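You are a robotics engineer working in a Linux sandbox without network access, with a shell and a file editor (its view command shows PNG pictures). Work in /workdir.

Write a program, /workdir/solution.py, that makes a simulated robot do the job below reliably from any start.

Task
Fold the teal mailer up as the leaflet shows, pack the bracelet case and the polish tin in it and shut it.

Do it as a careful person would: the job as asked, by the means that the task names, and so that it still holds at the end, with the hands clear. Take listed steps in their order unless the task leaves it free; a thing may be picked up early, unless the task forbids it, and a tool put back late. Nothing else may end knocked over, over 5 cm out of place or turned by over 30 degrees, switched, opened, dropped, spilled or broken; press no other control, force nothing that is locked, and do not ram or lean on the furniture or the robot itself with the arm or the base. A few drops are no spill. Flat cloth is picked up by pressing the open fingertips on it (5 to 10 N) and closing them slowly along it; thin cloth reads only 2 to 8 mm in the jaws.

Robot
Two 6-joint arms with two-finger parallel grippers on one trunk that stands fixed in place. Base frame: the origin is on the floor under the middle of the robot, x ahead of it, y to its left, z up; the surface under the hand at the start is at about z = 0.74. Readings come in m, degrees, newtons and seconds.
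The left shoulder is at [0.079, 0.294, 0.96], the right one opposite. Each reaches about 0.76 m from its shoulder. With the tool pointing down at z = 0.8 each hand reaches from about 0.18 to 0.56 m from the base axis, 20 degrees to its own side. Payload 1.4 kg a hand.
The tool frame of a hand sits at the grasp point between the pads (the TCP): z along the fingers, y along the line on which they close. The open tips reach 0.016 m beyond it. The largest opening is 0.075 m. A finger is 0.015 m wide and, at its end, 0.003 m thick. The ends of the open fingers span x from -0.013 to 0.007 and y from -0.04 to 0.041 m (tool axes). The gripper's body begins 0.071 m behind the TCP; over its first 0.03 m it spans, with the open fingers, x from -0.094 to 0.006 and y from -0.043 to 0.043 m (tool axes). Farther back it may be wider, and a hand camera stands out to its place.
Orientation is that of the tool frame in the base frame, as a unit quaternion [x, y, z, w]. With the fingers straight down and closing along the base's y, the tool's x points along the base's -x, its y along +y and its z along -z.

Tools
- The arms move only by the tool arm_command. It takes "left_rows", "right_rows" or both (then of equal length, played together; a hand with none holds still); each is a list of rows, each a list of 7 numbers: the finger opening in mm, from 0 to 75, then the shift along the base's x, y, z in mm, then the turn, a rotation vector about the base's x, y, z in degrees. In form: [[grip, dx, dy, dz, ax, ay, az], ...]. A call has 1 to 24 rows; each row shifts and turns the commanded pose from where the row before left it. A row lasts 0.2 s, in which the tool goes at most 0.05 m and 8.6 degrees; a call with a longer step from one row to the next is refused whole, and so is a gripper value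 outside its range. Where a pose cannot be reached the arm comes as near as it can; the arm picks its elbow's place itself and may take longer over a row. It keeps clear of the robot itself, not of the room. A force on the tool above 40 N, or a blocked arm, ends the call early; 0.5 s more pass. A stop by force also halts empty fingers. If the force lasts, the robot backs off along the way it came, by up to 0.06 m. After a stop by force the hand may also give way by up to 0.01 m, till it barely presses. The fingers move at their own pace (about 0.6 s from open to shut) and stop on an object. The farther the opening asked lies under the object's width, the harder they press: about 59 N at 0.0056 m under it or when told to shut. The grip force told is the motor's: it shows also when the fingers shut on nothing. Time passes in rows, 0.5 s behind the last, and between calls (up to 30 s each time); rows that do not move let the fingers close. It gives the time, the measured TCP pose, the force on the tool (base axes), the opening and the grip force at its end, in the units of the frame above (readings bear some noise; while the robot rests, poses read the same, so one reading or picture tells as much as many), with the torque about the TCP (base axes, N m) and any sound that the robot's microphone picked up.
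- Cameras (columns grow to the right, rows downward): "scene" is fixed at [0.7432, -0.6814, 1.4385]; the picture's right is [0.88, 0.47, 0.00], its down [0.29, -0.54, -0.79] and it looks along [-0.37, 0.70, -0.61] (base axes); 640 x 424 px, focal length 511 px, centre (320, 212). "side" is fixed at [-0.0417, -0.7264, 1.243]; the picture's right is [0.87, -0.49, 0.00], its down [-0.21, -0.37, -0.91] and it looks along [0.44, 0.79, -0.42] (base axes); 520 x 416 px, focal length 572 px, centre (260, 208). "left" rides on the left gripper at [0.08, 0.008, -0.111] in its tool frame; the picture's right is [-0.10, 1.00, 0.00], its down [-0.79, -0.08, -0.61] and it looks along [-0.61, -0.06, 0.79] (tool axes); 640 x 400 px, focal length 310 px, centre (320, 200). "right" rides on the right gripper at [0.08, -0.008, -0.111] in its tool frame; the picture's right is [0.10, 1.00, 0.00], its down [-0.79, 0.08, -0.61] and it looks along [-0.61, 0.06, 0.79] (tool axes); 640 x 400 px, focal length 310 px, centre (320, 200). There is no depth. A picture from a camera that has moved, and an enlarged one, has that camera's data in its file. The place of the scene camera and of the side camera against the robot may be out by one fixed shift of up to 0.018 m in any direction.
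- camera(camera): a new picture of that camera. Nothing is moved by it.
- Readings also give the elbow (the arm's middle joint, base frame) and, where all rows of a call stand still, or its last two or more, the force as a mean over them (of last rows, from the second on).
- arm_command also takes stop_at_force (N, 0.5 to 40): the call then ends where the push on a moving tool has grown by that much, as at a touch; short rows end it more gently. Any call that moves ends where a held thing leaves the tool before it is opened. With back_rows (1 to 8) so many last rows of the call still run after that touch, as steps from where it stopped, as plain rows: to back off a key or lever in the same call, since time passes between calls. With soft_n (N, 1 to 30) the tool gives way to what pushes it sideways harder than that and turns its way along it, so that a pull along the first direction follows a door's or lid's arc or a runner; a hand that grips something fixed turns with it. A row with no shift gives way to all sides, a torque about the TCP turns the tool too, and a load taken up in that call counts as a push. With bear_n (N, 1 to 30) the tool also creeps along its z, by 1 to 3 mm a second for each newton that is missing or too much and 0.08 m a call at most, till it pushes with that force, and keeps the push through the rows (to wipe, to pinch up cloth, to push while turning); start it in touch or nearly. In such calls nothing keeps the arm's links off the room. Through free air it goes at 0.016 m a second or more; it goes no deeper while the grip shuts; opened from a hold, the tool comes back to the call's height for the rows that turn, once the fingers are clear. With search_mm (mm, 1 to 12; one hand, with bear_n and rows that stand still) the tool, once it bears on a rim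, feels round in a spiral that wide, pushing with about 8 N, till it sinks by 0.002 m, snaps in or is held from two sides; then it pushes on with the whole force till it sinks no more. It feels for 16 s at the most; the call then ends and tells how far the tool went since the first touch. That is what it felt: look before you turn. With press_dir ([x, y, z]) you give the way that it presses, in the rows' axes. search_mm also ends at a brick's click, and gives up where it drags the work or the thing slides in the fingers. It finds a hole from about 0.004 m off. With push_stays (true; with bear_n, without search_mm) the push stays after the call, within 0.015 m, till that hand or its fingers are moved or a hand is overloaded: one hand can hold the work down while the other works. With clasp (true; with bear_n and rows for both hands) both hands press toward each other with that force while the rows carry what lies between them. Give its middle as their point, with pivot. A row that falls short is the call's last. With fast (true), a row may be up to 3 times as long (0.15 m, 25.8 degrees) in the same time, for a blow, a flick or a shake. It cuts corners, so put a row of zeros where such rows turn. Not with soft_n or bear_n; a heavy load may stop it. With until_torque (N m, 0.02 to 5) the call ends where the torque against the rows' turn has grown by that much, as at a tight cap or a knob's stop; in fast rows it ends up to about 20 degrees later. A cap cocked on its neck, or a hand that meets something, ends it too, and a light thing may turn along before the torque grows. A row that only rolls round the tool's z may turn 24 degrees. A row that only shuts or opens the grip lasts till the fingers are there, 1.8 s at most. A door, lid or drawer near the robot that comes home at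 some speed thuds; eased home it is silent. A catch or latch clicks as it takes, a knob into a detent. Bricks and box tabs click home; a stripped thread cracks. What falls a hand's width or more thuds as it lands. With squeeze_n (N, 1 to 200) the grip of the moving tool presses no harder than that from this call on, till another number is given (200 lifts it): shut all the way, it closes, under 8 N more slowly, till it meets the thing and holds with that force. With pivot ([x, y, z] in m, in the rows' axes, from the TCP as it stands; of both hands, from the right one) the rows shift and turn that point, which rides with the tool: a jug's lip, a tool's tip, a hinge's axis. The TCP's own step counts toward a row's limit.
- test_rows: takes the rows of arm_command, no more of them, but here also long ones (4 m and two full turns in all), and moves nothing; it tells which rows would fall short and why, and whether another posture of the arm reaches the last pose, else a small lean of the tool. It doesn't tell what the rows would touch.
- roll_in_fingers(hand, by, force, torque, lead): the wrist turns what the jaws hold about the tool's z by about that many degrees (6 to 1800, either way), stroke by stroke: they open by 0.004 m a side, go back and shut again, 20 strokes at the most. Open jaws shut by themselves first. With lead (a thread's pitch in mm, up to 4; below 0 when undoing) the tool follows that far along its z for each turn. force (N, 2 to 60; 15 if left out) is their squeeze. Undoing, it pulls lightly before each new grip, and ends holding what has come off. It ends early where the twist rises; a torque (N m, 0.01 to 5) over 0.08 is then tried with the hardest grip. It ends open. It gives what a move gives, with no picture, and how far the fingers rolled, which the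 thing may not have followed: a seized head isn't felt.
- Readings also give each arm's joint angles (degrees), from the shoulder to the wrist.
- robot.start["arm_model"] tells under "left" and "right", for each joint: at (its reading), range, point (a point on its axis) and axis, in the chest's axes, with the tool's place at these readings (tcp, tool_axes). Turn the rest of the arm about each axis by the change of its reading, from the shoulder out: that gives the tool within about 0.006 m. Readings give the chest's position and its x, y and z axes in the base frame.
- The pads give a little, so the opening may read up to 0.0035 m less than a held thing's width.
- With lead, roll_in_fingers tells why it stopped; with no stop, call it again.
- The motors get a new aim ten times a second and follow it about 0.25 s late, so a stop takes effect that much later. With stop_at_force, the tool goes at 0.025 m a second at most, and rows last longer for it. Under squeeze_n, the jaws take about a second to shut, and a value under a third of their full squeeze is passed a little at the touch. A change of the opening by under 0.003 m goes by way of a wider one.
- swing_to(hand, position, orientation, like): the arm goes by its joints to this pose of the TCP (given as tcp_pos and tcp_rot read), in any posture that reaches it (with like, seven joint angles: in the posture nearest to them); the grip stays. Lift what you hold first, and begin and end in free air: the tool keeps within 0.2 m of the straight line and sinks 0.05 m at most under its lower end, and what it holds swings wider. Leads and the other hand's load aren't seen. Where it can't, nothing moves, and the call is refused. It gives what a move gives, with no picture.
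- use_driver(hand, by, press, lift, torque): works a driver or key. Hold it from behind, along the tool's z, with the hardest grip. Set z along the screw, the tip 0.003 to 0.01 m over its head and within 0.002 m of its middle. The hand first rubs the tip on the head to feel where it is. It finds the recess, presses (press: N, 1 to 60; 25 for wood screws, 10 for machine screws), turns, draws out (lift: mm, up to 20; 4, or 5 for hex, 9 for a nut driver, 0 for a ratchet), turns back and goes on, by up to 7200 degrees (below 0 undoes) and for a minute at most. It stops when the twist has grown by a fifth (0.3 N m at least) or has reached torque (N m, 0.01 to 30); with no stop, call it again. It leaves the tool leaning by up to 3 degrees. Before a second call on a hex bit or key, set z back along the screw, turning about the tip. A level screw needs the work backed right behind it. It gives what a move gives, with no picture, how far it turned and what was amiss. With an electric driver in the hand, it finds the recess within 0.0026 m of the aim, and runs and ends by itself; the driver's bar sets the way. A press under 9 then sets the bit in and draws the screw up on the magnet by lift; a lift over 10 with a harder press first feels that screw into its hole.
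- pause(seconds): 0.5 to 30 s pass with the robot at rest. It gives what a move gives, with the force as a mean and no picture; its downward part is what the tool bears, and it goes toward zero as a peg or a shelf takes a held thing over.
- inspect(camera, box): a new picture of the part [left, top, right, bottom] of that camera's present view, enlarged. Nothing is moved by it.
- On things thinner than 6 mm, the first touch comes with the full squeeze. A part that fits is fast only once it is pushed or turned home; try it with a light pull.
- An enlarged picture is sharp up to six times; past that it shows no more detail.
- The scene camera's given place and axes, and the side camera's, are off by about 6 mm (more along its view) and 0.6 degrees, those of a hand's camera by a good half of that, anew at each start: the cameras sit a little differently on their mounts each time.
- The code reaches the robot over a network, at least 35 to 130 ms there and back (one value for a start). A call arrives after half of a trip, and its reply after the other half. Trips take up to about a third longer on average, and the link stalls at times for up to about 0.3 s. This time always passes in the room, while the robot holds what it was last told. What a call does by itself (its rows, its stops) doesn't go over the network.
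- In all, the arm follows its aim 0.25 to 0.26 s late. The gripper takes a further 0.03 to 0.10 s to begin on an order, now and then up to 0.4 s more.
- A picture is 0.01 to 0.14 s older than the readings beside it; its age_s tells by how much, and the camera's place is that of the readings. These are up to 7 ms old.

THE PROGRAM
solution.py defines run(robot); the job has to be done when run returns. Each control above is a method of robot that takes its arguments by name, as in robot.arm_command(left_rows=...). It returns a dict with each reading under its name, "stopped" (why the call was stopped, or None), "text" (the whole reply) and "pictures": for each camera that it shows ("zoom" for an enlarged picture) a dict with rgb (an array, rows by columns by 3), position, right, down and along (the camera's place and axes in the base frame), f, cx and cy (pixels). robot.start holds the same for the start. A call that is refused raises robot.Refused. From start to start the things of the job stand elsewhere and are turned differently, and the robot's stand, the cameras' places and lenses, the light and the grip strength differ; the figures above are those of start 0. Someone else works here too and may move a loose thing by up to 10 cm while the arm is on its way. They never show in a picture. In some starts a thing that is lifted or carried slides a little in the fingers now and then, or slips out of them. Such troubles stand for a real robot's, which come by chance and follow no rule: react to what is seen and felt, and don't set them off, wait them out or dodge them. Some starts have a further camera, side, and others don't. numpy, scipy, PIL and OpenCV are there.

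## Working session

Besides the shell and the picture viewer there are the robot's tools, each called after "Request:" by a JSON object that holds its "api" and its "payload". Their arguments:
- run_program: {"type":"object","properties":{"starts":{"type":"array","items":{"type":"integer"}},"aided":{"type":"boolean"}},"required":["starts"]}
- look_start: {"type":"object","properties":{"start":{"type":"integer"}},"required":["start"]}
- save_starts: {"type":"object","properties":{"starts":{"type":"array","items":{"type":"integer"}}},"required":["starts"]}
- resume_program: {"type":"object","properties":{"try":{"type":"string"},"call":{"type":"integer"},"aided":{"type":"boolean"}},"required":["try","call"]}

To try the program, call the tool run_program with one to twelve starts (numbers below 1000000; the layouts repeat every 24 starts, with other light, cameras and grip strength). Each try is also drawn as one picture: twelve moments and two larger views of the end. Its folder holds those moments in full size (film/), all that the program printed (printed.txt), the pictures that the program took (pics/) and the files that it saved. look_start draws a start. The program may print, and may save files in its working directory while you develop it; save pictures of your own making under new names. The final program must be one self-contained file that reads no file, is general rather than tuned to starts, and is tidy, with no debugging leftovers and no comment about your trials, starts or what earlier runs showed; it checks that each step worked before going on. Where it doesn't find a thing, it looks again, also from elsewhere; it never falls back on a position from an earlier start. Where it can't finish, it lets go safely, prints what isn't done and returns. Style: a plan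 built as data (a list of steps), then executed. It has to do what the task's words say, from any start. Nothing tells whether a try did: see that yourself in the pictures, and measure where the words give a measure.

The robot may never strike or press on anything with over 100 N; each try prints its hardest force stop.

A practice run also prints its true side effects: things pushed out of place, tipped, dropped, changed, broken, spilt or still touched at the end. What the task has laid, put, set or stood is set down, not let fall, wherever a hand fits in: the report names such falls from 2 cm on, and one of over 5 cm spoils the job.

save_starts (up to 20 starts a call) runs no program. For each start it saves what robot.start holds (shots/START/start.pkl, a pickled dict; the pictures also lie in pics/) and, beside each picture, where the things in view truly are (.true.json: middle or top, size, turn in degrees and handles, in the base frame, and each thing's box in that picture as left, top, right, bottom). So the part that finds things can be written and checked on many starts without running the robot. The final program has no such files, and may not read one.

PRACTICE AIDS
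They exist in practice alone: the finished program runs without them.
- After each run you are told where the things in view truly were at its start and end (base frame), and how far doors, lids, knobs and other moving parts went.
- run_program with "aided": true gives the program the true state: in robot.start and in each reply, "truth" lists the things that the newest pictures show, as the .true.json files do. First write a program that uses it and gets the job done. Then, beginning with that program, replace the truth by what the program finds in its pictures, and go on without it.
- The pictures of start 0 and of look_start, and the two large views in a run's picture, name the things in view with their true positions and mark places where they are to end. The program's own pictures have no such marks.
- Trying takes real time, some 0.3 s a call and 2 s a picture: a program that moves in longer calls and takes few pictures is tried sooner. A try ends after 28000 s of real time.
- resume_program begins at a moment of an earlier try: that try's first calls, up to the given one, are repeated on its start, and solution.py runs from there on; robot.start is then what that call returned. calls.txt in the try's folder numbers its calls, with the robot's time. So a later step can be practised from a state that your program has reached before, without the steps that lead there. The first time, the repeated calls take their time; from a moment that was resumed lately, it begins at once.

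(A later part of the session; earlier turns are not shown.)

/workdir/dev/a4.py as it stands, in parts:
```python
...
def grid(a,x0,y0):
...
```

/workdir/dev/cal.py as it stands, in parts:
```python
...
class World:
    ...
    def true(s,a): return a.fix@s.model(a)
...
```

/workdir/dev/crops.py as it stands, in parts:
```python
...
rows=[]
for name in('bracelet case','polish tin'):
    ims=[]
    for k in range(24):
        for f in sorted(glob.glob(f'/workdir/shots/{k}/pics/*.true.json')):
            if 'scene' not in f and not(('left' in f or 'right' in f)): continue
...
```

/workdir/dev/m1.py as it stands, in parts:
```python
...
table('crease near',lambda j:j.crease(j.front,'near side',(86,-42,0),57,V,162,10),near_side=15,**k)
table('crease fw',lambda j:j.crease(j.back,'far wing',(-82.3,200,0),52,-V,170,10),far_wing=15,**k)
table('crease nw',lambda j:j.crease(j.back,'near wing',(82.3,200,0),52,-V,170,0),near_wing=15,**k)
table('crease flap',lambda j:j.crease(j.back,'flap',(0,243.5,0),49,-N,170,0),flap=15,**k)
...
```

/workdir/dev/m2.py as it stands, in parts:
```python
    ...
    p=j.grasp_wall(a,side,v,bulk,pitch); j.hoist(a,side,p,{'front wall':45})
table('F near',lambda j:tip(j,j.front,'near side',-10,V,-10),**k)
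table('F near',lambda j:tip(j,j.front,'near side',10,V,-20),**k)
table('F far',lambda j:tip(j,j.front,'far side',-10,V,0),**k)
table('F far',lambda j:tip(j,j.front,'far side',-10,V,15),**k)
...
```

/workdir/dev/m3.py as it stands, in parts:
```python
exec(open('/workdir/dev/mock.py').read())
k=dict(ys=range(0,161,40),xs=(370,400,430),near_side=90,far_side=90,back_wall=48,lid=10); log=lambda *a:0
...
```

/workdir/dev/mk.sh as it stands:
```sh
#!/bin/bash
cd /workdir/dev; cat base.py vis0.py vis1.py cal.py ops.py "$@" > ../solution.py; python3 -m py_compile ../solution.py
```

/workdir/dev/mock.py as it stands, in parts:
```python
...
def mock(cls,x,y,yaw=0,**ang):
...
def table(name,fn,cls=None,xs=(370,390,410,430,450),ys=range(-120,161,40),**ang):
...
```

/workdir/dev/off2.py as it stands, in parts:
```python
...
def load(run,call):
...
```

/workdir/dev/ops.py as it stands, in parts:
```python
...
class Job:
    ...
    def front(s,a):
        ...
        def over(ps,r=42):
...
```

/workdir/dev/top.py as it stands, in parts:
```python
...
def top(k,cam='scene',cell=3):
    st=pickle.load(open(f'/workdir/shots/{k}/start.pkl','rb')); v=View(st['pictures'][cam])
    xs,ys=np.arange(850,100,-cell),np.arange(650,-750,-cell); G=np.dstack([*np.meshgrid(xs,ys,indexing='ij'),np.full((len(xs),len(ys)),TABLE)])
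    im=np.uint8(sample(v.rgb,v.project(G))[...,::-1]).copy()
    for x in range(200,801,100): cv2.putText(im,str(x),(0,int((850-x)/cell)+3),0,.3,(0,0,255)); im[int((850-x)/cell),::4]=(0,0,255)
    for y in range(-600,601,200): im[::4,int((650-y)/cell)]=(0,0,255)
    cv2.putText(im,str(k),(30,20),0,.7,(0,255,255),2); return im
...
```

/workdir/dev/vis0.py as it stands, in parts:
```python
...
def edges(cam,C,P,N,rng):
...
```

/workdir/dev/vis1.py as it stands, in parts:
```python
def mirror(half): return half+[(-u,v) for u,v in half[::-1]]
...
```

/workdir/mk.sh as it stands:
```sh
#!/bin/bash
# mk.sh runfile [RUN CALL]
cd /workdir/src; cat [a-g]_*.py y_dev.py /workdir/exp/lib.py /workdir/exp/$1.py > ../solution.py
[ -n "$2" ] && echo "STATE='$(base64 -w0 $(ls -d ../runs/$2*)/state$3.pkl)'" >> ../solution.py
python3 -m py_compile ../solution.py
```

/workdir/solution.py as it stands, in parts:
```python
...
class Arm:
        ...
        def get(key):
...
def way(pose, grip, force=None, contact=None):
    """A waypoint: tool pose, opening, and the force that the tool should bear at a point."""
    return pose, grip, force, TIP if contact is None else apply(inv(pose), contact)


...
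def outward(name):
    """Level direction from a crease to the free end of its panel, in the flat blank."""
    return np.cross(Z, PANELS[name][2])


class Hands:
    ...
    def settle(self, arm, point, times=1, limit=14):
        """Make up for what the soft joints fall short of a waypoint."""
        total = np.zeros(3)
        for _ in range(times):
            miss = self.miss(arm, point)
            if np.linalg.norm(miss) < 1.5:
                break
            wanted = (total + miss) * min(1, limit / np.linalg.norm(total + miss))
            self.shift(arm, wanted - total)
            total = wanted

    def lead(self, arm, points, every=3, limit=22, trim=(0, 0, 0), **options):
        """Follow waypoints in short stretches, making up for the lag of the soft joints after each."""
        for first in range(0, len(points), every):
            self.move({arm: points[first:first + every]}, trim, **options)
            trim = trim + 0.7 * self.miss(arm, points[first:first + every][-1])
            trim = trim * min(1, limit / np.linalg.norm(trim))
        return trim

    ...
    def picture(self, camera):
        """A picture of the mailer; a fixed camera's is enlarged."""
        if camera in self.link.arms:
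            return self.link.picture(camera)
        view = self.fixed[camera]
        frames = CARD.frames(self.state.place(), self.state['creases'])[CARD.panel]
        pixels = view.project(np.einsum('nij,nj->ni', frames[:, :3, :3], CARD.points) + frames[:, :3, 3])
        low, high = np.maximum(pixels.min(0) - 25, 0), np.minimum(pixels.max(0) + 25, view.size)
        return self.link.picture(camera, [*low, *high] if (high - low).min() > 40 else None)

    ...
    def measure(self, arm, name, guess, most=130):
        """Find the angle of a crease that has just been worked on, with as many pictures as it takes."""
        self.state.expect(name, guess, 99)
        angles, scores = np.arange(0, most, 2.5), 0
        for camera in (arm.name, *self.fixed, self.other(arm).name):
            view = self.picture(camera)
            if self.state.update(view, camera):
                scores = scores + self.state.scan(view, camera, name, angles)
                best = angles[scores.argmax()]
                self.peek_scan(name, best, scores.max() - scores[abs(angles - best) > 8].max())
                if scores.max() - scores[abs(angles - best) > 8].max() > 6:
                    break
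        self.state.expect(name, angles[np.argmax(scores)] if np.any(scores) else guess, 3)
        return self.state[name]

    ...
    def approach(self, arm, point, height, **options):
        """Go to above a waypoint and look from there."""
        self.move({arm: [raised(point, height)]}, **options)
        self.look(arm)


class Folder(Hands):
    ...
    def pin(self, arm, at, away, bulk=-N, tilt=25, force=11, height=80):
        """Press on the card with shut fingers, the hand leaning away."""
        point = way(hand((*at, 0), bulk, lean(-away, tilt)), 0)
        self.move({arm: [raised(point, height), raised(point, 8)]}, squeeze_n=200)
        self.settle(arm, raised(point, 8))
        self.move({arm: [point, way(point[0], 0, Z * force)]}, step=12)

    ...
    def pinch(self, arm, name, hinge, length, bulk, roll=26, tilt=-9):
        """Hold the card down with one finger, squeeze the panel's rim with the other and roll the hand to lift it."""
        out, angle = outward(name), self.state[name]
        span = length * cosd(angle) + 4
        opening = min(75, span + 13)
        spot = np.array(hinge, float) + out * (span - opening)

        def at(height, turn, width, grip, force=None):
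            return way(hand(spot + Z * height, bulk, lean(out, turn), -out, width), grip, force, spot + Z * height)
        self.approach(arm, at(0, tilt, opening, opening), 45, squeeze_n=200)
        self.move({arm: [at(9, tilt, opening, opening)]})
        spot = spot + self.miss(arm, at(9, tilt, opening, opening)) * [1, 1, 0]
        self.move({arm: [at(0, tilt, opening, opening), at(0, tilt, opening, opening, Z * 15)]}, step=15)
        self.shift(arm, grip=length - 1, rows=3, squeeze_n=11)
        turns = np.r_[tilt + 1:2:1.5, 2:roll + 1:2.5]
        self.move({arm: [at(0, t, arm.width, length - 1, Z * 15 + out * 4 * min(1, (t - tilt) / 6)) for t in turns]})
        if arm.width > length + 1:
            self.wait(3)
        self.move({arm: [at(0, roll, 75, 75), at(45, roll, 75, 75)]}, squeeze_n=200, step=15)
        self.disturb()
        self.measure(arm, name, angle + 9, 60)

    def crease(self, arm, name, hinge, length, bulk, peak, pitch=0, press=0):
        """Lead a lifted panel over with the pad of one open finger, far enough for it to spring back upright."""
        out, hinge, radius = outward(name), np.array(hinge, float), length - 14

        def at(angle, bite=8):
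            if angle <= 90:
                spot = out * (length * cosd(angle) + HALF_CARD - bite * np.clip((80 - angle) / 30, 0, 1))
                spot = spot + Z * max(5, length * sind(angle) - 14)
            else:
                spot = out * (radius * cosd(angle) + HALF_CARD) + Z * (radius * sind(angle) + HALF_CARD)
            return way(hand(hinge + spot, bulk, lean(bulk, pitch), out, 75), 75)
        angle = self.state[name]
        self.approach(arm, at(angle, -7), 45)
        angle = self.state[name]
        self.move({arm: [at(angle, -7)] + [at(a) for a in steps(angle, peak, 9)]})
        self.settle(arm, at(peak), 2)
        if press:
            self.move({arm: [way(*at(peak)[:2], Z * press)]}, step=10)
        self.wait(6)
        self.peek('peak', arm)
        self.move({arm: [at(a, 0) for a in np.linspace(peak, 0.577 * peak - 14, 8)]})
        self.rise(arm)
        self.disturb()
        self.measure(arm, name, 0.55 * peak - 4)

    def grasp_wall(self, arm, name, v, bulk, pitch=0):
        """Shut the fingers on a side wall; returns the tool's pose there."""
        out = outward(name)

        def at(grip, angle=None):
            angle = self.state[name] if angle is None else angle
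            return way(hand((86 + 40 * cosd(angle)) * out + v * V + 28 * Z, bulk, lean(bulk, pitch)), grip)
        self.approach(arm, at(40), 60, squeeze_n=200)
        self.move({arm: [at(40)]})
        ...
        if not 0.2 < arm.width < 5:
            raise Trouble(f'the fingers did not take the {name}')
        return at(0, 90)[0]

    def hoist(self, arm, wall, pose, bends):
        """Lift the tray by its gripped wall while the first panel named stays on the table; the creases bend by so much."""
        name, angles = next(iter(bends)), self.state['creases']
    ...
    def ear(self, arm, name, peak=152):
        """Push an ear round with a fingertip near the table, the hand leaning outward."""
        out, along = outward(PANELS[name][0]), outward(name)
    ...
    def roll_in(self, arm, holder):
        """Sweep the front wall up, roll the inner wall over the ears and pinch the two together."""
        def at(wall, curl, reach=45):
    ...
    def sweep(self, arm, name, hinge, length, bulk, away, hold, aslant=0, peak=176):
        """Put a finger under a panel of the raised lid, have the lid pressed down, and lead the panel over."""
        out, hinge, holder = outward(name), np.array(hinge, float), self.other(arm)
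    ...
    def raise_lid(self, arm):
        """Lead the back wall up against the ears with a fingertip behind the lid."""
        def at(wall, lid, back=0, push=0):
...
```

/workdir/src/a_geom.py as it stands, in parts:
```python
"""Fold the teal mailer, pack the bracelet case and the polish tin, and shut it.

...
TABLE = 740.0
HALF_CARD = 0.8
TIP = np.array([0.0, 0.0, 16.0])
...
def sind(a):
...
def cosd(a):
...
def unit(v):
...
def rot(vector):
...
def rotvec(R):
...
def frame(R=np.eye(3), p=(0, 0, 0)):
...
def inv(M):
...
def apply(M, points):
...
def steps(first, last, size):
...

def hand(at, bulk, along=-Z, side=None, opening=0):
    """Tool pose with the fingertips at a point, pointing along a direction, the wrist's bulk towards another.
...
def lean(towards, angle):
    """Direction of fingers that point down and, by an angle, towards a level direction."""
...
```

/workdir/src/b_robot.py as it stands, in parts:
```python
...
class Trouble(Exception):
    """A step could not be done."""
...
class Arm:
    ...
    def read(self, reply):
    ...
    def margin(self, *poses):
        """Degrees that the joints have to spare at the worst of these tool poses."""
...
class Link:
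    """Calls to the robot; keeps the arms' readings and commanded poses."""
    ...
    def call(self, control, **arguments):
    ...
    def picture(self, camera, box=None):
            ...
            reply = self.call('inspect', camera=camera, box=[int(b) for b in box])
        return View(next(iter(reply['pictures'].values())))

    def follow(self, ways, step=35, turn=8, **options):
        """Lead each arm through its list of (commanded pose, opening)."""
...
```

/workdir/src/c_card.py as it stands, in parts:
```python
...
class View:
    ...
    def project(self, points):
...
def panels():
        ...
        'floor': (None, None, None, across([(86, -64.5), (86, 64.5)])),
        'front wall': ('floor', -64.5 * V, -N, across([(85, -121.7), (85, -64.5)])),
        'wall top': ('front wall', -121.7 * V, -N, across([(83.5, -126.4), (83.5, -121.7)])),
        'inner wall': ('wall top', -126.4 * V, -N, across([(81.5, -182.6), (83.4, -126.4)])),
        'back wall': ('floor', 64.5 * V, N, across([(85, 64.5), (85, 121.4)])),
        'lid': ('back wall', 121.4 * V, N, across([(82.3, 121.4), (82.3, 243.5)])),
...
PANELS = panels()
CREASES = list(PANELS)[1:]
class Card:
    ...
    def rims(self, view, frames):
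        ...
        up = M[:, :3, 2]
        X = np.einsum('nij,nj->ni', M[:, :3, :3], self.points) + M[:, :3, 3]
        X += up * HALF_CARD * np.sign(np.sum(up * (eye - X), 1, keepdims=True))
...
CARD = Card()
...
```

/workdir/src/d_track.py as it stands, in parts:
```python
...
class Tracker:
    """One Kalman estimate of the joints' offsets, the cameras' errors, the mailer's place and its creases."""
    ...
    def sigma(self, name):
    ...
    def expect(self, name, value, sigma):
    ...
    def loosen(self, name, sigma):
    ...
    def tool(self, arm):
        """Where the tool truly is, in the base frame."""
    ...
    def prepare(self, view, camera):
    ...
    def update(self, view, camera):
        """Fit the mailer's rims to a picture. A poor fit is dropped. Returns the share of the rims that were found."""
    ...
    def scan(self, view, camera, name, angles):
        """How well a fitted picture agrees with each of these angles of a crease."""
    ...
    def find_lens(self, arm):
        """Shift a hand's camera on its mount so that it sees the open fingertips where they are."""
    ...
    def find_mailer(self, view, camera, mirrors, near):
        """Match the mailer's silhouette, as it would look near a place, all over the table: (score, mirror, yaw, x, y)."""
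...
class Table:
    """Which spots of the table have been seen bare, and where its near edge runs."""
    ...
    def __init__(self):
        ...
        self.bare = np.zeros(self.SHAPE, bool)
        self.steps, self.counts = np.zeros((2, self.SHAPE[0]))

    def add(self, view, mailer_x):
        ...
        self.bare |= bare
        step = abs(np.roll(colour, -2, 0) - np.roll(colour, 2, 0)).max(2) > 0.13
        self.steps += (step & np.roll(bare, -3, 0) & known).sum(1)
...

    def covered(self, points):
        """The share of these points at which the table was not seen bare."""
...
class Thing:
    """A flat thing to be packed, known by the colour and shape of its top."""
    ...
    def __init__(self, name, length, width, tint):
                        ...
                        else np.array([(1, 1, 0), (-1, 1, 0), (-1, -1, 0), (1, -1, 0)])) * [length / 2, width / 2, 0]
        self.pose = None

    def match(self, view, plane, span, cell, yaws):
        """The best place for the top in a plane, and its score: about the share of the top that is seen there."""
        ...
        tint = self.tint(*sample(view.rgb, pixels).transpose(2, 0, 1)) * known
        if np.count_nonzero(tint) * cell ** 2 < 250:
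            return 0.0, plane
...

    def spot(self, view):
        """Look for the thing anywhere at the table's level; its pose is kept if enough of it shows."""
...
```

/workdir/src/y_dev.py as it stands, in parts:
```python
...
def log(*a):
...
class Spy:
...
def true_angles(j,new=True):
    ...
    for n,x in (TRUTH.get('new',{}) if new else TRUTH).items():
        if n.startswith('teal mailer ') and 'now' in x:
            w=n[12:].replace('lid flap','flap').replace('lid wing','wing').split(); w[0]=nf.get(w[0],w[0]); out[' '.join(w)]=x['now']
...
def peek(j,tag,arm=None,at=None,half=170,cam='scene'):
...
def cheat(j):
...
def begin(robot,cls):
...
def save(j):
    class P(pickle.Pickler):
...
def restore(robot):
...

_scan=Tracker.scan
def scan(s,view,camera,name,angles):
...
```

```bash
cd /workdir; python3 - <<'Q'
p='src/d_track.py'; s=open(p).read()
a=s.index("        step = abs(np.roll(colour, -2, 0)"); b=s.index("    def covered(")
s=s[:a]+'''        behind = np.roll(bare, -3, 0) & np.roll(bare, -7, 0) & known
        step = abs(np.roll(colour, -2, 0) - np.roll(colour, 2, 0)).max(2) > 0.1
        share = (step & behind).sum(1) / (behind.sum(1) + 20) * (x[:, 0] < mailer_x - 50)
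        if share.max() > 0.45:
            last = np.flatnonzero(share > 0.45)[-1]
            near = slice(max(last - 4, 0), last + 2)
            self.edges.append((np.average(x[near, 0], weights=share[near]), (step & behind)[near].sum()))

    def edge(self):
        if not self.edges:
            raise Trouble("the table's edge was not seen")
        xs, weights = np.array(self.edges).T
        support = (abs(xs[:, None] - xs) < 15) * weights
        return float(np.average(xs, weights=support[(support.sum(1) * (xs - self.CORNER[0]) ** 2).argmax()]))

'''+s[b:]
s=s.replace("        self.steps, self.counts = np.zeros((2, self.SHAPE[0]))\n","        self.edges = []\n")
s=s.replace("        self.pose = None\n\n    def match","        self.pose, self.ruled_out = None, []\n\n    def match")
s=s.replace("""        if np.count_nonzero(tint)""","""        for point in self.ruled_out:
            tint *= np.linalg.norm(grid - point, axis=2) > 45
        if np.count_nonzero(tint)""")
a=s.index("    def spot(self, view):")
s=s[:a]+'''    def spot(self, view, near=(450, 0), span=660):
        """Look for the thing lying at the table's level: (score, pose)."""
        score, pose = self.match(view, frame(p=(*near, TABLE + self.HEIGHT)), span, 3, range(0, 180, 6))
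        return self.match(view, pose, 95, 1, range(-5, 6)) if score > 0.25 else (0.0, pose)


'''
open(p,'w').write(s)
Q
cat > dev/t_items.py <<'Q'
exec(open('/workdir/dev/mock.py').read()); import json
EDGE=[275,270,304,304,304,233,350,312,279,312,283,275,245,262,254,300,245,241,220,207,283,250,190,258]
for k in range(24):
    class R: start=pickle.load(open(f'/workdir/shots/{k}/start.pkl','rb'))
    T={}
    for f in glob.glob(f'/workdir/shots/{k}/pics/*.true.json'):
        d=json.load(open(f)); d=d['things'] if isinstance(d,dict) else d; T.update({x['name']:x for x in d})
    st=Tracker(Link(R)); tb=Table(); out=[]; V_={c:View(p) for c,p in R.start['pictures'].items()}
    M=np.array(T['teal mailer']['centre'][:2])*1000; yaw=T['teal mailer']['yaw']; st.mirror[1,1]=-1 if abs(yaw)<90 else 1; st.expect('place',[(yaw+90)%180-90,*M],1)
    for c,v in V_.items():
        if not st.update(v,c): out.append('-'+c); continue
        st.prepare(v,c); n=len(tb.edges); tb.add(v,M[0]); out.append('%s %+d/%d'%(c[:2],tb.edges[-1][0]-EDGE[k],tb.edges[-1][1]) if len(tb.edges)>n else c[:2]+'?')
        for t in(Thing('bracelet case',125,42,red_tint),Thing('polish tin',52,52,blue_tint)):
            s,pose=t.spot(v)
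            if s>.3: out.append('%s%.1f/%d'%(t.name[0].upper(),s,np.linalg.norm(pose[:2,3]-np.array(T[t.name]['centre'][:2])*1000)))
    print(k,'edge %+d'%(tb.edge()-EDGE[k]) if tb.edges else 'NONE','|',*out)
Q
time python3 dev/t_items.py
```

```text
0 edge -26 | sc -25/1045 B0.9/7 P0.8/3 ri -29/572 le? B0.9/1 si -26/235 P0.8/3
1 edge +30 | sc +30/672 P0.9/3 ri +30/468 P0.9/1 le? si +30/619 B0.7/8 P0.9/3
2 edge -54 | sc -54/920 P0.8/1 ri -53/203 B0.9/3 P0.8/1 le -54/619 si -53/482 B0.9/6
3 edge -4 | sc -3/209 P0.7/1 ri -3/872 B0.3/8 P0.8/2 le -6/638 B0.4/8 si -4/1341 B0.8/16 P0.8/3
4 edge -4 | sc -4/780 B0.9/2 ri -3/688 B0.9/2 P0.8/2 le -6/559 B0.4/3 -side
5 edge +17 | sc +16/533 ri +19/807 le? si +16/847 B0.6/16 P0.8/1
6 edge -1 | sc -5/525 B0.8/6 P0.5/5 ri -3/582 B0.9/5 P0.8/3 le +1/578 si +0/1135 B0.7/12 P0.8/1
7 edge -11 | sc -11/822 B0.8/5 ri -12/552 P0.9/3 le -12/669 si -10/495 B0.9/5 P0.8/3
8 edge +21 | sc +21/507 B0.9/2 P0.5/200 ri +21/441 B0.9/5 P0.8/1 le +21/479 si +21/714 B0.8/6 P0.8/2
9 edge -12 | sc? B0.9/7 P0.8/1 ri -12/799 P0.8/1 le -11/181 si -12/422 B0.8/10 P0.9/1
10 edge +3 | sc -82/689 P0.8/1 ri -79/41 B0.7/2 P0.8/2 le -86/714 B0.9/7 si +3/1038 B0.9/6 P0.6/1
11 edge +23 | sc +22/458 P0.8/2 ri +22/355 P0.8/1 le +27/189 B0.7/2 si +25/315 B0.8/5 P0.8/1
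12 edge +4 | sc +3/647 B0.9/2 P0.7/2 ri? P0.8/2 le +4/522 B0.5/3 si +4/1929 B0.8/6
13 edge -12 | sc -11/932 B0.8/6 P0.8/3 ri -12/601 B0.6/8 P0.9/4 le -14/776 B0.7/11 si -12/544 B0.9/8 P0.8/4
14 edge -5 | sc -5/520 B0.8/5 P0.8/1 ri -2/909 B0.9/4 P0.8/2 le -7/759 si -5/1247 B0.8/5 P0.8/1
15 edge +0 | sc +0/794 P0.8/2 ri -3/473 le? B0.9/4 si +0/696 B0.9/4 P0.8/3
16 edge +5 | sc +5/981 B0.8/3 P0.8/2 ri +7/582 P0.6/4 le? B0.9/1 P0.8/1 si +3/486 B0.9/5 P0.8/4
17 edge +8 | sc +9/1388 P0.8/2 ri? P0.5/3 le +8/862 B0.9/5 si +97/494 B0.8/14 P0.9/3
18 edge -60 | sc -60/673 B0.9/5 P0.8/1 ri? B0.6/4 P0.8/1 le? B0.9/1 si -34/298 B0.8/7 P0.8/1
19 edge -5 | sc -5/465 P0.8/1 ri? le? B0.9/2 si -5/881 B0.9/5 P0.8/4
20 edge +16 | sc +17/400 B0.9/3 P0.8/1 ri +16/818 B0.9/4 P0.8/0 le +14/616 si +16/209 P0.8/0
21 edge -15 | sc -96/574 ri -48/393 le? B0.9/1 P0.8/3 si -15/591 B0.9/5
22 edge -24 | sc -22/752 B0.9/4 P0.5/769 ri? le? B0.6/1 si -32/167 P0.8/1
23 edge -7 | sc -6/940 B0.8/4 P0.8/0 ri -9/479 P0.8/1 le? si -8/931 B0.8/18 P0.8/1
real	0m34.504s
user	0m53.358s
sys	0m0.629s
```

```bash
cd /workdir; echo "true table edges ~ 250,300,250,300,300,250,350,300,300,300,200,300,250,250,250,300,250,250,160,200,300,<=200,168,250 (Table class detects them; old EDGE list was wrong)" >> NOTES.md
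python3 - <<'Q'
p='src/d_track.py'; s=open(p).read()
s=s.replace("""        if not self.edges:
            raise Trouble("the table's edge was not seen")
""","""        if not self.edges:
            return float(self.grid[(self.bare.sum(1) > 60).argmax(), 0, 0])
""").replace("support[(support.sum(1) * (xs - self.CORNER[0]) ** 2).argmax()]","support[support.sum(1).argmax()]")
open(p,'w').write(s)
Q
cat > src/e_ops.py <<'Q'
# ---------------------------------------------------------------- moving and looking

def way(pose, grip, force=None, contact=None):
    """A waypoint: tool pose, opening, and the force that the tool should bear at a point."""
    return pose, grip, force, TIP if contact is None else apply(inv(pose), contact)


def shifted(point, by):
    return way(frame(p=by) @ point[0], point[1])


def raised(point, height):
    return shifted(point, Z * height)


def outward(name):
    """Level direction from a crease to the free end of its panel, in the flat blank."""
    return np.cross(Z, PANELS[name][2])


class Hands:
    """Moves given in the mailer's frame, and the pictures that keep that frame up to date."""

    def __init__(self, robot):
        self.link = Link(robot)
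        self.state = Tracker(self.link)
        self.fixed = {name: View(picture) for name, picture in robot.start['pictures'].items() if name not in self.link.arms}
        self.front, self.back = self.link.arms['left'], self.link.arms['right']

    def other(self, arm):
        return self.front if arm is self.back else self.back

    def local(self, pose):
        """A tool pose of the base frame in the mailer's frame."""
        return inv(self.state.place()) @ pose @ self.state.mirror

    def pose(self, arm):
        return self.local(self.state.tool(arm))

    def miss(self, arm, point):
        return apply(point[0], TIP) - apply(self.pose(arm), TIP)

    def move(self, ways, trims=None, **options):
        place, mirror = self.state.place(), self.state.mirror

        def command(arm, pose, force, contact):
            goal = place @ frame(p=trims[arm] if trims else np.zeros(3)) @ pose @ mirror
            return self.state.command(arm, goal, None if force is None else place[:3, :3] @ force, apply(mirror, contact))
        self.link.follow({arm: [(command(arm, pose, force, contact), grip) for pose, grip, force, contact in points]
                          for arm, points in ways.items()}, **options)

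    def lead(self, ways, every=3, limit=22, trims=None, **options):
        """Follow waypoints in short stretches, making up for the lag of the soft joints after each."""
        trims = trims or {arm: np.zeros(3) for arm in ways}
        for first in range(0, max(map(len, ways.values())), every):
            stretch = {arm: points[first:first + every] or points[-1:] for arm, points in ways.items()}
            self.move(stretch, trims, **options)
            for arm, points in stretch.items():
                trim = trims[arm] + 0.7 * self.miss(arm, points[-1])
                trims[arm] = trim * min(1, limit / np.linalg.norm(trim))
        return trims

    def shift(self, arm, by=(0, 0, 0), grip=None, rows=2, **options):
        by = self.state.place()[:3, :3] @ by
        self.link.follow({arm: [(frame(p=by * (i + 1) / rows) @ arm.command, arm.grip if grip is None else grip)
                                for i in range(rows)]}, **options)

    def settle(self, arm, point, times=1, limit=14):
        """Make up for what the soft joints fall short of a waypoint."""
        total = np.zeros(3)
        for _ in range(times):
            miss = self.miss(arm, point)
            if np.linalg.norm(miss) < 1.5:
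                break
            wanted = (total + miss) * min(1, limit / np.linalg.norm(total + miss))
            self.shift(arm, wanted - total)
            total = wanted

    def wait(self, seconds):
        self.link.call('pause', seconds=seconds)

    def rise(self, arm, height=100, grip=None):
        pose = self.pose(arm)
        self.move({arm: [raised(way(pose, arm.grip if grip is None else grip), max(0, height - apply(pose, TIP)[2]))]})

    def withdraw(self, arm, distance):
        """Draw the hand back along its fingers."""
        self.move({arm: [way(self.pose(arm) @ frame(p=-Z * d), arm.grip) for d in (10, distance)]})

    def park(self, *arms):
        self.move({arm: [way(self.local(hand((340, 340 * arm.side, TABLE + 170), N)), arm.grip)] for arm in arms})

    def approach(self, arm, point, height, **options):
        """Go to above a waypoint and look from there."""
        self.move({arm: [raised(point, height)]}, **options)
        self.look(arm)

    def picture(self, camera):
        """A picture of the mailer; a fixed camera's is enlarged."""
        if camera in self.link.arms:
            return self.link.picture(camera)
        view = self.fixed[camera]
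        frames = CARD.frames(self.state.place(), self.state['creases'])[CARD.panel]
        pixels = view.project(np.einsum('nij,nj->ni', frames[:, :3, :3], CARD.points) + frames[:, :3, 3])
        low, high = np.maximum(pixels.min(0) - 25, 0), np.minimum(pixels.max(0) + 25, view.size)
        return self.link.picture(camera, [*low, *high] if (high - low).min() > 40 else None)

    def look(self, arm):
        """Update the state from a hand's camera; if nothing fits, see whether the mailer has been moved."""
        share = self.state.update(self.picture(arm.name), arm.name)
        if not share and self.survey():
            share = self.state.update(self.picture(arm.name), arm.name)
        return share

    def survey(self):
        """Update the state from a fixed camera, searching the table if the mailer is not where it was."""
        if any(self.state.update(self.picture(camera), camera) for camera in self.fixed):
            return True
        for camera in self.fixed:
            view, kept = self.link.picture(camera), (self.state.x.copy(), self.state.P.copy())
            score, _, *place = self.state.find_mailer(view, camera, [self.state.mirror[1, 1]], self.state['place'][1:])
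            self.state.expect('place', place, [2.5, 7, 7])
            log('   search', score, np.array(place))  #dev
            if score > 0.3 and self.state.update(self.picture(camera), camera):
                return True
            self.state.x, self.state.P = kept
        return False

    def disturb(self, shift=4):
        self.state.loosen('place', [shift / 3, shift, shift])

    def measure(self, arm, name, guess, most=130):
        """Find the angle of a crease that has just been worked on, with as many pictures as it takes."""
        self.state.expect(name, guess, 99)
        angles, scores = np.arange(0, most, 2.5), 0
        for camera in (arm.name, *self.fixed, self.other(arm).name):
            view = self.picture(camera)
            if self.state.update(view, camera):
                scores = scores + self.state.scan(view, camera, name, angles)
                best = angles[scores.argmax()]
                self.peek_scan(name, best, scores.max() - scores[abs(angles - best) > 8].max())  #dev
                if scores.max() - scores[abs(angles - best) > 8].max() > 6:
                    break
        if not np.any(scores):
            raise Trouble(f'the {name} could not be seen')
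        self.state.expect(name, angles[np.argmax(scores)], 3)
        return self.state[name]


# ---------------------------------------------------------------- the ways to bend the card

class Folder(Hands):
    def pin(self, arm, at, away, bulk=-N, tilt=25, force=11, height=80, level=0, brace=(0, 0, 0)):
        """Press on the card with shut fingers, the hand leaning away."""
        point = way(hand((*at, level), bulk, lean(-away, tilt)), 0)
        self.move({arm: [raised(point, height), raised(point, 8)]}, squeeze_n=200)
        self.settle(arm, raised(point, 8))
        self.move({arm: [point, way(point[0], 0, Z * force + brace)]}, step=12)

    def glide(self, goal):
        """The motions, in its present frame, that take the mailer to another place in small steps."""
        start = self.state['place']
        count = int(np.linalg.norm((goal - start) * [2.5, 1, 1]) / 12) + 1
        return [inv(self.state.place()) @ self.state.place(start + (goal - start) * (i + 1) / count) for i in range(count)]

    def drag(self, goal, edge):
        """Slide the blank to a place under two fingertips."""
        def plan(arm):
            options = []
            for n in (0, 35, -35):
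                for v in (180, 140, 215) if arm is self.back else (-105, -150):
                    ends = [apply(place, (n, v, 0)) for place in (self.state.place(), self.state.place(goal))]
                    radial = unit((np.mean(ends, 0) - arm.shoulder) * [1, 1, 0])
                    for pitch in (15, 25, 35):
                        spare = arm.margin(*(hand(end + Z * h, radial, lean(radial, pitch)) for end in ends for h in (0, 80)))
                        merit = min(spare, 8) + min(0, min(end[0] for end in ends) - edge - 30) - 0.01 * len(options)
                        options.append((merit, (n, v, 0), self.local(hand(np.zeros(3), radial, lean(radial, pitch)))))
            _, spot, pose = max(options, key=lambda option: option[0])
            return lambda M, z: way(frame(pose[:3, :3], apply(M, spot) + Z * z - pose[:3, :3] @ TIP), 0)
        still = np.eye(4)
        for arm in (self.front, self.back):
            self.approach(arm, plan(arm)(still, 0), 80, squeeze_n=200)
        fingers, moves = {arm: plan(arm) for arm in (self.front, self.back)}, self.glide(goal)
        self.move({arm: [at(still, 80), at(still, 8)] for arm, at in fingers.items()})
        self.move({arm: [at(still, -16)] for arm, at in fingers.items()}, step=12)
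        self.move({arm: [at(M, -16) for M in moves] for arm, at in fingers.items()})
        for _ in range(2):
            turn = self.state.place()[:3, :3]
            self.link.follow({arm: [(frame(p=turn @ (self.miss(arm, at(moves[-1], 0)) * [1, 1, 0])) @ arm.command, 0)]
                              for arm, at in fingers.items()}, step=6)
        self.move({arm: [at(moves[-1], 5)] for arm, at in fingers.items()}, step=12)
        self.move({arm: [at(moves[-1], 100)] for arm, at in fingers.items()})
        self.state.expect('place', goal, [2.5, 7, 7])

    def pinch(self, arm, name, hinge, length, bulk, roll, tilt):
        """Hold the card down with one finger, squeeze the panel's rim with the other and roll the hand to lift it."""
        out, angle = outward(name), self.state[name]
        span = length * cosd(angle) + 4
        opening = min(75, span + 13)
        spot = np.array(hinge, float) + out * (span - opening)

        def at(height, turn, width, grip, force=None):
            return way(hand(spot + Z * height, bulk, lean(out, turn), -out, width), grip, force, spot + Z * height)
        self.approach(arm, at(0, tilt, opening, opening), 45, squeeze_n=200)
        self.move({arm: [at(9, tilt, opening, opening)]})
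        spot = spot + self.miss(arm, at(9, tilt, opening, opening)) * [1, 1, 0]
        self.move({arm: [at(0, tilt, opening, opening), at(0, tilt, opening, opening, Z * 15)]}, step=15)
        self.shift(arm, grip=length - 1, rows=3, squeeze_n=11)
        turns = np.r_[tilt + 1:2:1.5, 2:roll + 1:2.5]
        self.move({arm: [at(0, t, arm.width, length - 1, Z * 15 + out * 4 * min(1, (t - tilt) / 6)) for t in turns]})
        if arm.width > length + 1:
            self.wait(3)
        self.move({arm: [at(0, roll, 75, 75), at(45, roll, 75, 75)]}, squeeze_n=200, step=15)
        self.disturb()
        self.measure(arm, name, angle + 9, 60)

    def crease(self, arm, name, hinge, length, bulk, peak, pitch):
        """Lead a lifted panel over with the pad of one open finger, far enough for it to spring back upright."""
        out, hinge, radius = outward(name), np.array(hinge, float), length - 14

        def at(angle, bite=8):
            if angle <= 90:
                spot = out * (length * cosd(angle) + HALF_CARD - bite * np.clip((80 - angle) / 30, 0, 1))
                spot = spot + Z * max(5, length * sind(angle) - 14)
            else:
                spot = out * (radius * cosd(angle) + HALF_CARD) + Z * (radius * sind(angle) + HALF_CARD)
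            return way(hand(hinge + spot, bulk, lean(bulk, pitch), out, 75), 75)
        self.approach(arm, at(self.state[name], -7), 45, squeeze_n=200)
        angle = self.state[name]
        self.move({arm: [at(angle, -7)] + [at(a) for a in steps(angle, peak, 9)]})
        self.settle(arm, at(peak), 2)
        self.wait(6)
        self.peek('peak', arm)  #dev
        self.move({arm: [at(a, 0) for a in np.linspace(peak, 0.577 * peak - 14, 8)]})
        self.rise(arm)
        self.disturb()
        self.measure(arm, name, 0.55 * peak - 4)

    def grasp_wall(self, arm, name, v, bulk, pitch):
        """Shut the fingers on a side wall; returns the tool's pose there."""
        out = outward(name)

        def at(grip, angle=None):
            angle = self.state[name] if angle is None else angle
            return way(hand((86 + 40 * cosd(angle)) * out + v * V + 28 * Z, bulk, lean(bulk, pitch)), grip)
        self.approach(arm, at(40), 60, squeeze_n=200)
        self.move({arm: [at(40)]})
        self.settle(arm, at(40))
        self.shift(arm, grip=0, rows=1, squeeze_n=40)
        self.shift(arm, rows=2)
        if not 0.2 < arm.width < 5:
            raise Trouble(f'the fingers did not take the {name}')
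        return at(0, 90)[0]

    def hoist(self, arm, wall, pose, bends, holder=None):
        """Lift the tray by its gripped wall while the first panel named stays on the table; the creases bend by so much."""
        name, angles = next(iter(bends)), self.state['creases']
        change = np.array([bends.get(crease, 0) for crease in CREASES])
        lying, held = (list(PANELS).index(n) for n in (name, wall))

        def wall_frame(part):
            frames = CARD.frames(np.eye(4), angles + part * change)
            return inv(frames[lying]) @ frames[held]
        start = CARD.frames(np.eye(4), angles)[lying]
        points = [way(start @ wall_frame(part) @ inv(start @ wall_frame(0)) @ pose, 0) for part in np.linspace(0, 1, 11)]
        self.move({arm: points})
        self.settle(arm, points[-1])
        self.wait(4)
        self.peek('hoisted', arm, half=300)  #dev
        held_fast = arm.width > 0.2
        if holder:
            self.rise(holder, 90)
        self.move({arm: points[::-1]})
        self.disturb(5)
        self.state.loosen(wall, 3)
        self.state.expect(name, 0.6 * bends[name] - 6, 99)
        if not held_fast:
            raise Trouble(f'the {wall} slipped from the fingers')

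    def let_go(self, arm):
        self.shift(arm, grip=40, rows=3, squeeze_n=200)
        self.rise(arm, 90)
        self.disturb(6)
        for name in ('near side', 'far side'):
            self.state.loosen(name, 4)

    def ear(self, arm, name, peak):
        """Push an ear round with a fingertip near the table, the hand leaning outward."""
        out, along = outward(PANELS[name][0]), outward(name)

        def at(angle, height=6, clear=0, opening=32, push=0):
            roll, yaw = np.interp(angle, [60, 110], [7, 0]), np.interp(angle, [0, 60], [30 if out[0] > 0 else 10, 35])
            (ear, face), (line, normal) = ((along * cosd(a) - out * sind(a), out * cosd(a) + along * sind(a)) for a in (angle, yaw))
            spot = 86 * out + 62.2 * along + Z * height + ear * np.interp(angle, [30, 110], [55, 45])
            spot = spot + face * (1 + clear + np.interp(angle - yaw, [0, 60, 120], [0, 8, 7]))
            return way(hand(spot, -line, lean(-line, 32) - normal * sind(roll), normal, opening), opening, face * push)
        start = max(0, self.state[name] - 5)
        outside = (start, 6, 24, 55) if start < 30 else (start, 6, 12)
        self.approach(arm, at(*outside), 75, squeeze_n=200)
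        self.move({arm: [at(*outside)]})
        self.settle(arm, at(*outside))
        self.move({arm: [at(a, push=np.interp(a, [0, 10, 80, 130], [0, 5, 4, 1])) for a in steps(start, peak, 10.5)]})
        self.settle(arm, at(peak))
        self.wait(6)
        self.peek('peak', arm)  #dev
        rest = 0.577 * peak - 10
        self.move({arm: [at(a) for a in np.linspace(peak, rest, 8)] + [at(rest, 80)]})
        self.disturb()
        self.state.loosen(PANELS[name][0], 5)
        self.measure(arm, name, 82)

    def roll_in(self, arm, holder):
        """Sweep the front wall up, roll the inner wall over the ears and pinch the two together."""
        def at(wall, curl):
            up, top, inner = (lean(-V, 90 + a) for a in (wall, wall + 0.7 * curl, wall + curl))
            spot = 57 * up + 4.7 * top + 45 * inner + 3 * lean(-V, wall + curl)
            roll = np.interp(wall + curl, [150, 190, 235], [38, 30, 0])
            gap = np.interp(curl, [80, 120], [6, 2]) - spot @ lean(-V, wall)
            opening = np.clip(gap / sind(wall + roll), 0, 75) * np.clip((curl - 25) / 25, 0, 1)
            return way(hand(spot - 64.5 * V, -N, lean(V, roll), V, opening), opening, Z * np.interp(curl, [60, 110], [0, 3]))

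        def through(*stages):
            for first, last in zip(stages, stages[1:]):
                self.move({arm: [at(*stage) for stage in np.linspace(first, last, 6)]})
                self.peek('c%d_%d' % last, arm)  #dev

        def under(clear):
            angle = self.state['front wall']
            v = -64.5 - 118 * cosd(angle) + (118 * sind(angle) - 10) * 0.58 - 4 - clear
            return way(hand((0, v, 10), -N, lean(V, 38)), 0)
        self.approach(arm, under(42), 70, squeeze_n=200)
        self.move({arm: [under(42)]})
        self.settle(arm, under(42))
        self.move({arm: [under(0)]}, step=20)
        self.move({arm: [at(40, 12)]}, step=15)
        through((40, 12), (88, 20), (86, 55), (84, 85), (62, 50), (80, 72), (84, 92))
        self.rise(holder, 110)
        self.park(holder)
        through((84, 92), (86, 118), (87, 142))
        self.move({arm: [way(hand((0, -66, z), -N, -Z, -V, w), w, Z * 3) for z, w in ((18, 38), (9, 40))]})
        self.move({arm: [way(hand((0, -65.5, 9), -N, -Z, -V, w), w) for w in (34, 28, 22, 16, 10, 5, 0, 0)]})
        self.peek('pinched', arm)  #dev
        together = 4 < arm.width < 8.5
        self.shift(arm, grip=60, rows=4)
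        self.rise(arm, 90)
        return together

    def latch(self, arm, holder, force):
        """Push the inner wall's foot over the slots and press the wall top till the tabs go home."""
        def foot(v, roll=8, push=0):
            return way(hand((0, v, 6), -N, lean(-V, roll), V, 40), 40, V * push)

        def top(height, push=0):
            return way(hand((0, -61.5, height), -V * 0.5 - N * 0.86), 0, Z * push)
        self.pin(holder, (0, 22), V, -V, 33, force=9, height=100, brace=-V * 3)
        self.approach(arm, foot(-46, 0), 90, squeeze_n=200)
        self.move({arm: [foot(-46, 0), foot(-50)]})
        self.settle(arm, foot(-50))
        self.move({arm: [foot(-59)] + [foot(-59, push=force)] * 3}, step=8)
        self.peek('foot', arm)  #dev
        self.move({arm: [foot(-50), foot(-46, 0)]}, step=12)
        self.rise(arm)
        self.rise(holder, 110)
        self.park(holder)
        self.disturb(8)
        self.survey()
        self.approach(arm, top(58), 40)
        self.move({arm: [top(66)]})
        self.settle(arm, top(66))
        self.move({arm: [top(58)] + [top(58, force + 3)] * 4}, step=8)
        self.peek('top', arm)  #dev
        self.rise(arm, 110)
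        self.disturb(3)

    def sweep(self, arm, name, hinge, bulk, away, hold, aslant, peak):
        """Put a finger under a panel of the raised lid, have the lid pressed down, and lead the panel over."""
        out, hinge, holder = outward(name), np.array(hinge, float), self.other(arm)
        across, start = 1 - abs(out @ away), max(15, self.state[name])

        def at(angle, back=0, clear=0, push=0):
            panel, face = out * cosd(angle) + Z * sind(angle), out * sind(angle) - Z * cosd(angle)
            spot = hinge + panel * 37 + face * (HALF_CARD + clear) + out * (2.5 + 3.5 * across) * sind(angle) + away * back
            along = lean(-away, 34) - N * sind(aslant * np.interp(angle, [50, 130], [1, 0.3]))
            return way(hand(spot + Z * max(0, 5 - spot[2]), bulk, along), 0, face * push)
        if start < 30:
            self.pin(holder, (20, 25), -V, tilt=5, force=7, height=100)
            self.disturb()
            outside = at(0, 30 + 12 * across)
            self.approach(arm, outside, 110, squeeze_n=200)
            self.move({arm: [outside]})
            self.settle(arm, outside)
            self.move({arm: [at(0, 5 + 7 * across), at(15, 5 * across)]}, step=20)
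            self.peek('under', arm)  #dev
            self.rise(holder, 85)
        self.pin(holder, hold, -V, tilt=30, force=9, height=85)
        if start >= 30:
            self.move({arm: [raised(at(start, clear=16), 80), at(start, clear=16)]}, squeeze_n=200)
        points = [at(a, push=np.interp(a, [20, 50, 150, 176], [0, 3, 3, 5])) for a in steps(start, peak, 10)]
        trims = self.lead({arm: points + points[-1:] * 3})
        log('   trim', trims[arm], self.miss(arm, points[-1]))  #dev
        self.wait(5)
        self.peek('peak', arm)  #dev
        self.move({arm: [at(a, clear=np.interp(peak - a, [25, 60], [0, 8])) for a in np.linspace(peak, 0.58 * peak - 17, 7)]})
        self.rise(arm, 130)
        self.rise(holder, 120)
        self.disturb(6)
        self.state.loosen('back wall', 4)
        self.state.loosen('lid', 2)
        self.measure(arm, name, 0.58 * peak)

    @staticmethod
    def behind_lid(wall, lid, back=0, push=0):
        """Shut fingertips on the outside of the lid, with its two creases at these angles."""
        face = lean(V, wall + lid)
        spot = 64.5 * V + 57 * lean(V, 90 + wall) + 104 * lean(V, 90 + wall + lid) + face * (1 + 2.5 * sind(wall + lid)) + V * back
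        return way(hand(spot + Z * max(0, 5 - spot[2]), -N, lean(-V, 34) - N * sind(8)), 0, face * push)

    def raise_lid(self, arm, holder):
        """Lead the back wall up against the ears with a fingertip behind the lid."""
        at = self.behind_lid
        self.pin(holder, (20, 20), -V, tilt=35, force=7, height=110)
        self.disturb()
        self.approach(arm, at(0, 0, 45), 130, squeeze_n=200)
        self.move({arm: [at(0, 0, 45)]})
        self.settle(arm, at(0, 0, 45))
        self.move({arm: [at(0, 0, 5)]}, step=20)
        self.move({arm: [at(a, a / 9, push=1.5) for a in np.linspace(8, 90, 10)] + [at(90, 20, push=2)]}, step=25)
        self.wait(6)
        self.peek('up', arm, half=260)  #dev
        self.move({arm: [at(90, 10)] + [at(a, 8) for a in (75, 60, 45)] + [at(45, 8, 35), raised(at(45, 8, 35), 70)]})
        self.withdraw(holder, 140)
        self.state.expect('back wall', 48, 8)
        self.state.expect('lid', 8, 4)
        self.disturb(6)

    def lower_lid(self, arm, holder):
        """Lead the lid over till its wings are in the tray, while the other hand stops the tray from sliding."""
        def at(angle, back=0, push=2):
            wall = min(90, angle - np.interp(angle, [55, 75], [self.state['lid'], 18]))
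            return self.behind_lid(wall, angle - wall, back, push)
        stop = way(hand((0, -68.5, 42), -N, lean(V, 38)), 0)
        self.approach(holder, shifted(stop, -12 * V), 60, squeeze_n=200)
        self.move({holder: [shifted(stop, -12 * V), stop]}, step=15)
        self.settle(holder, stop)
        start = self.state['back wall'] + self.state['lid']
        self.approach(arm, at(start, 55, 0), 70, squeeze_n=200)
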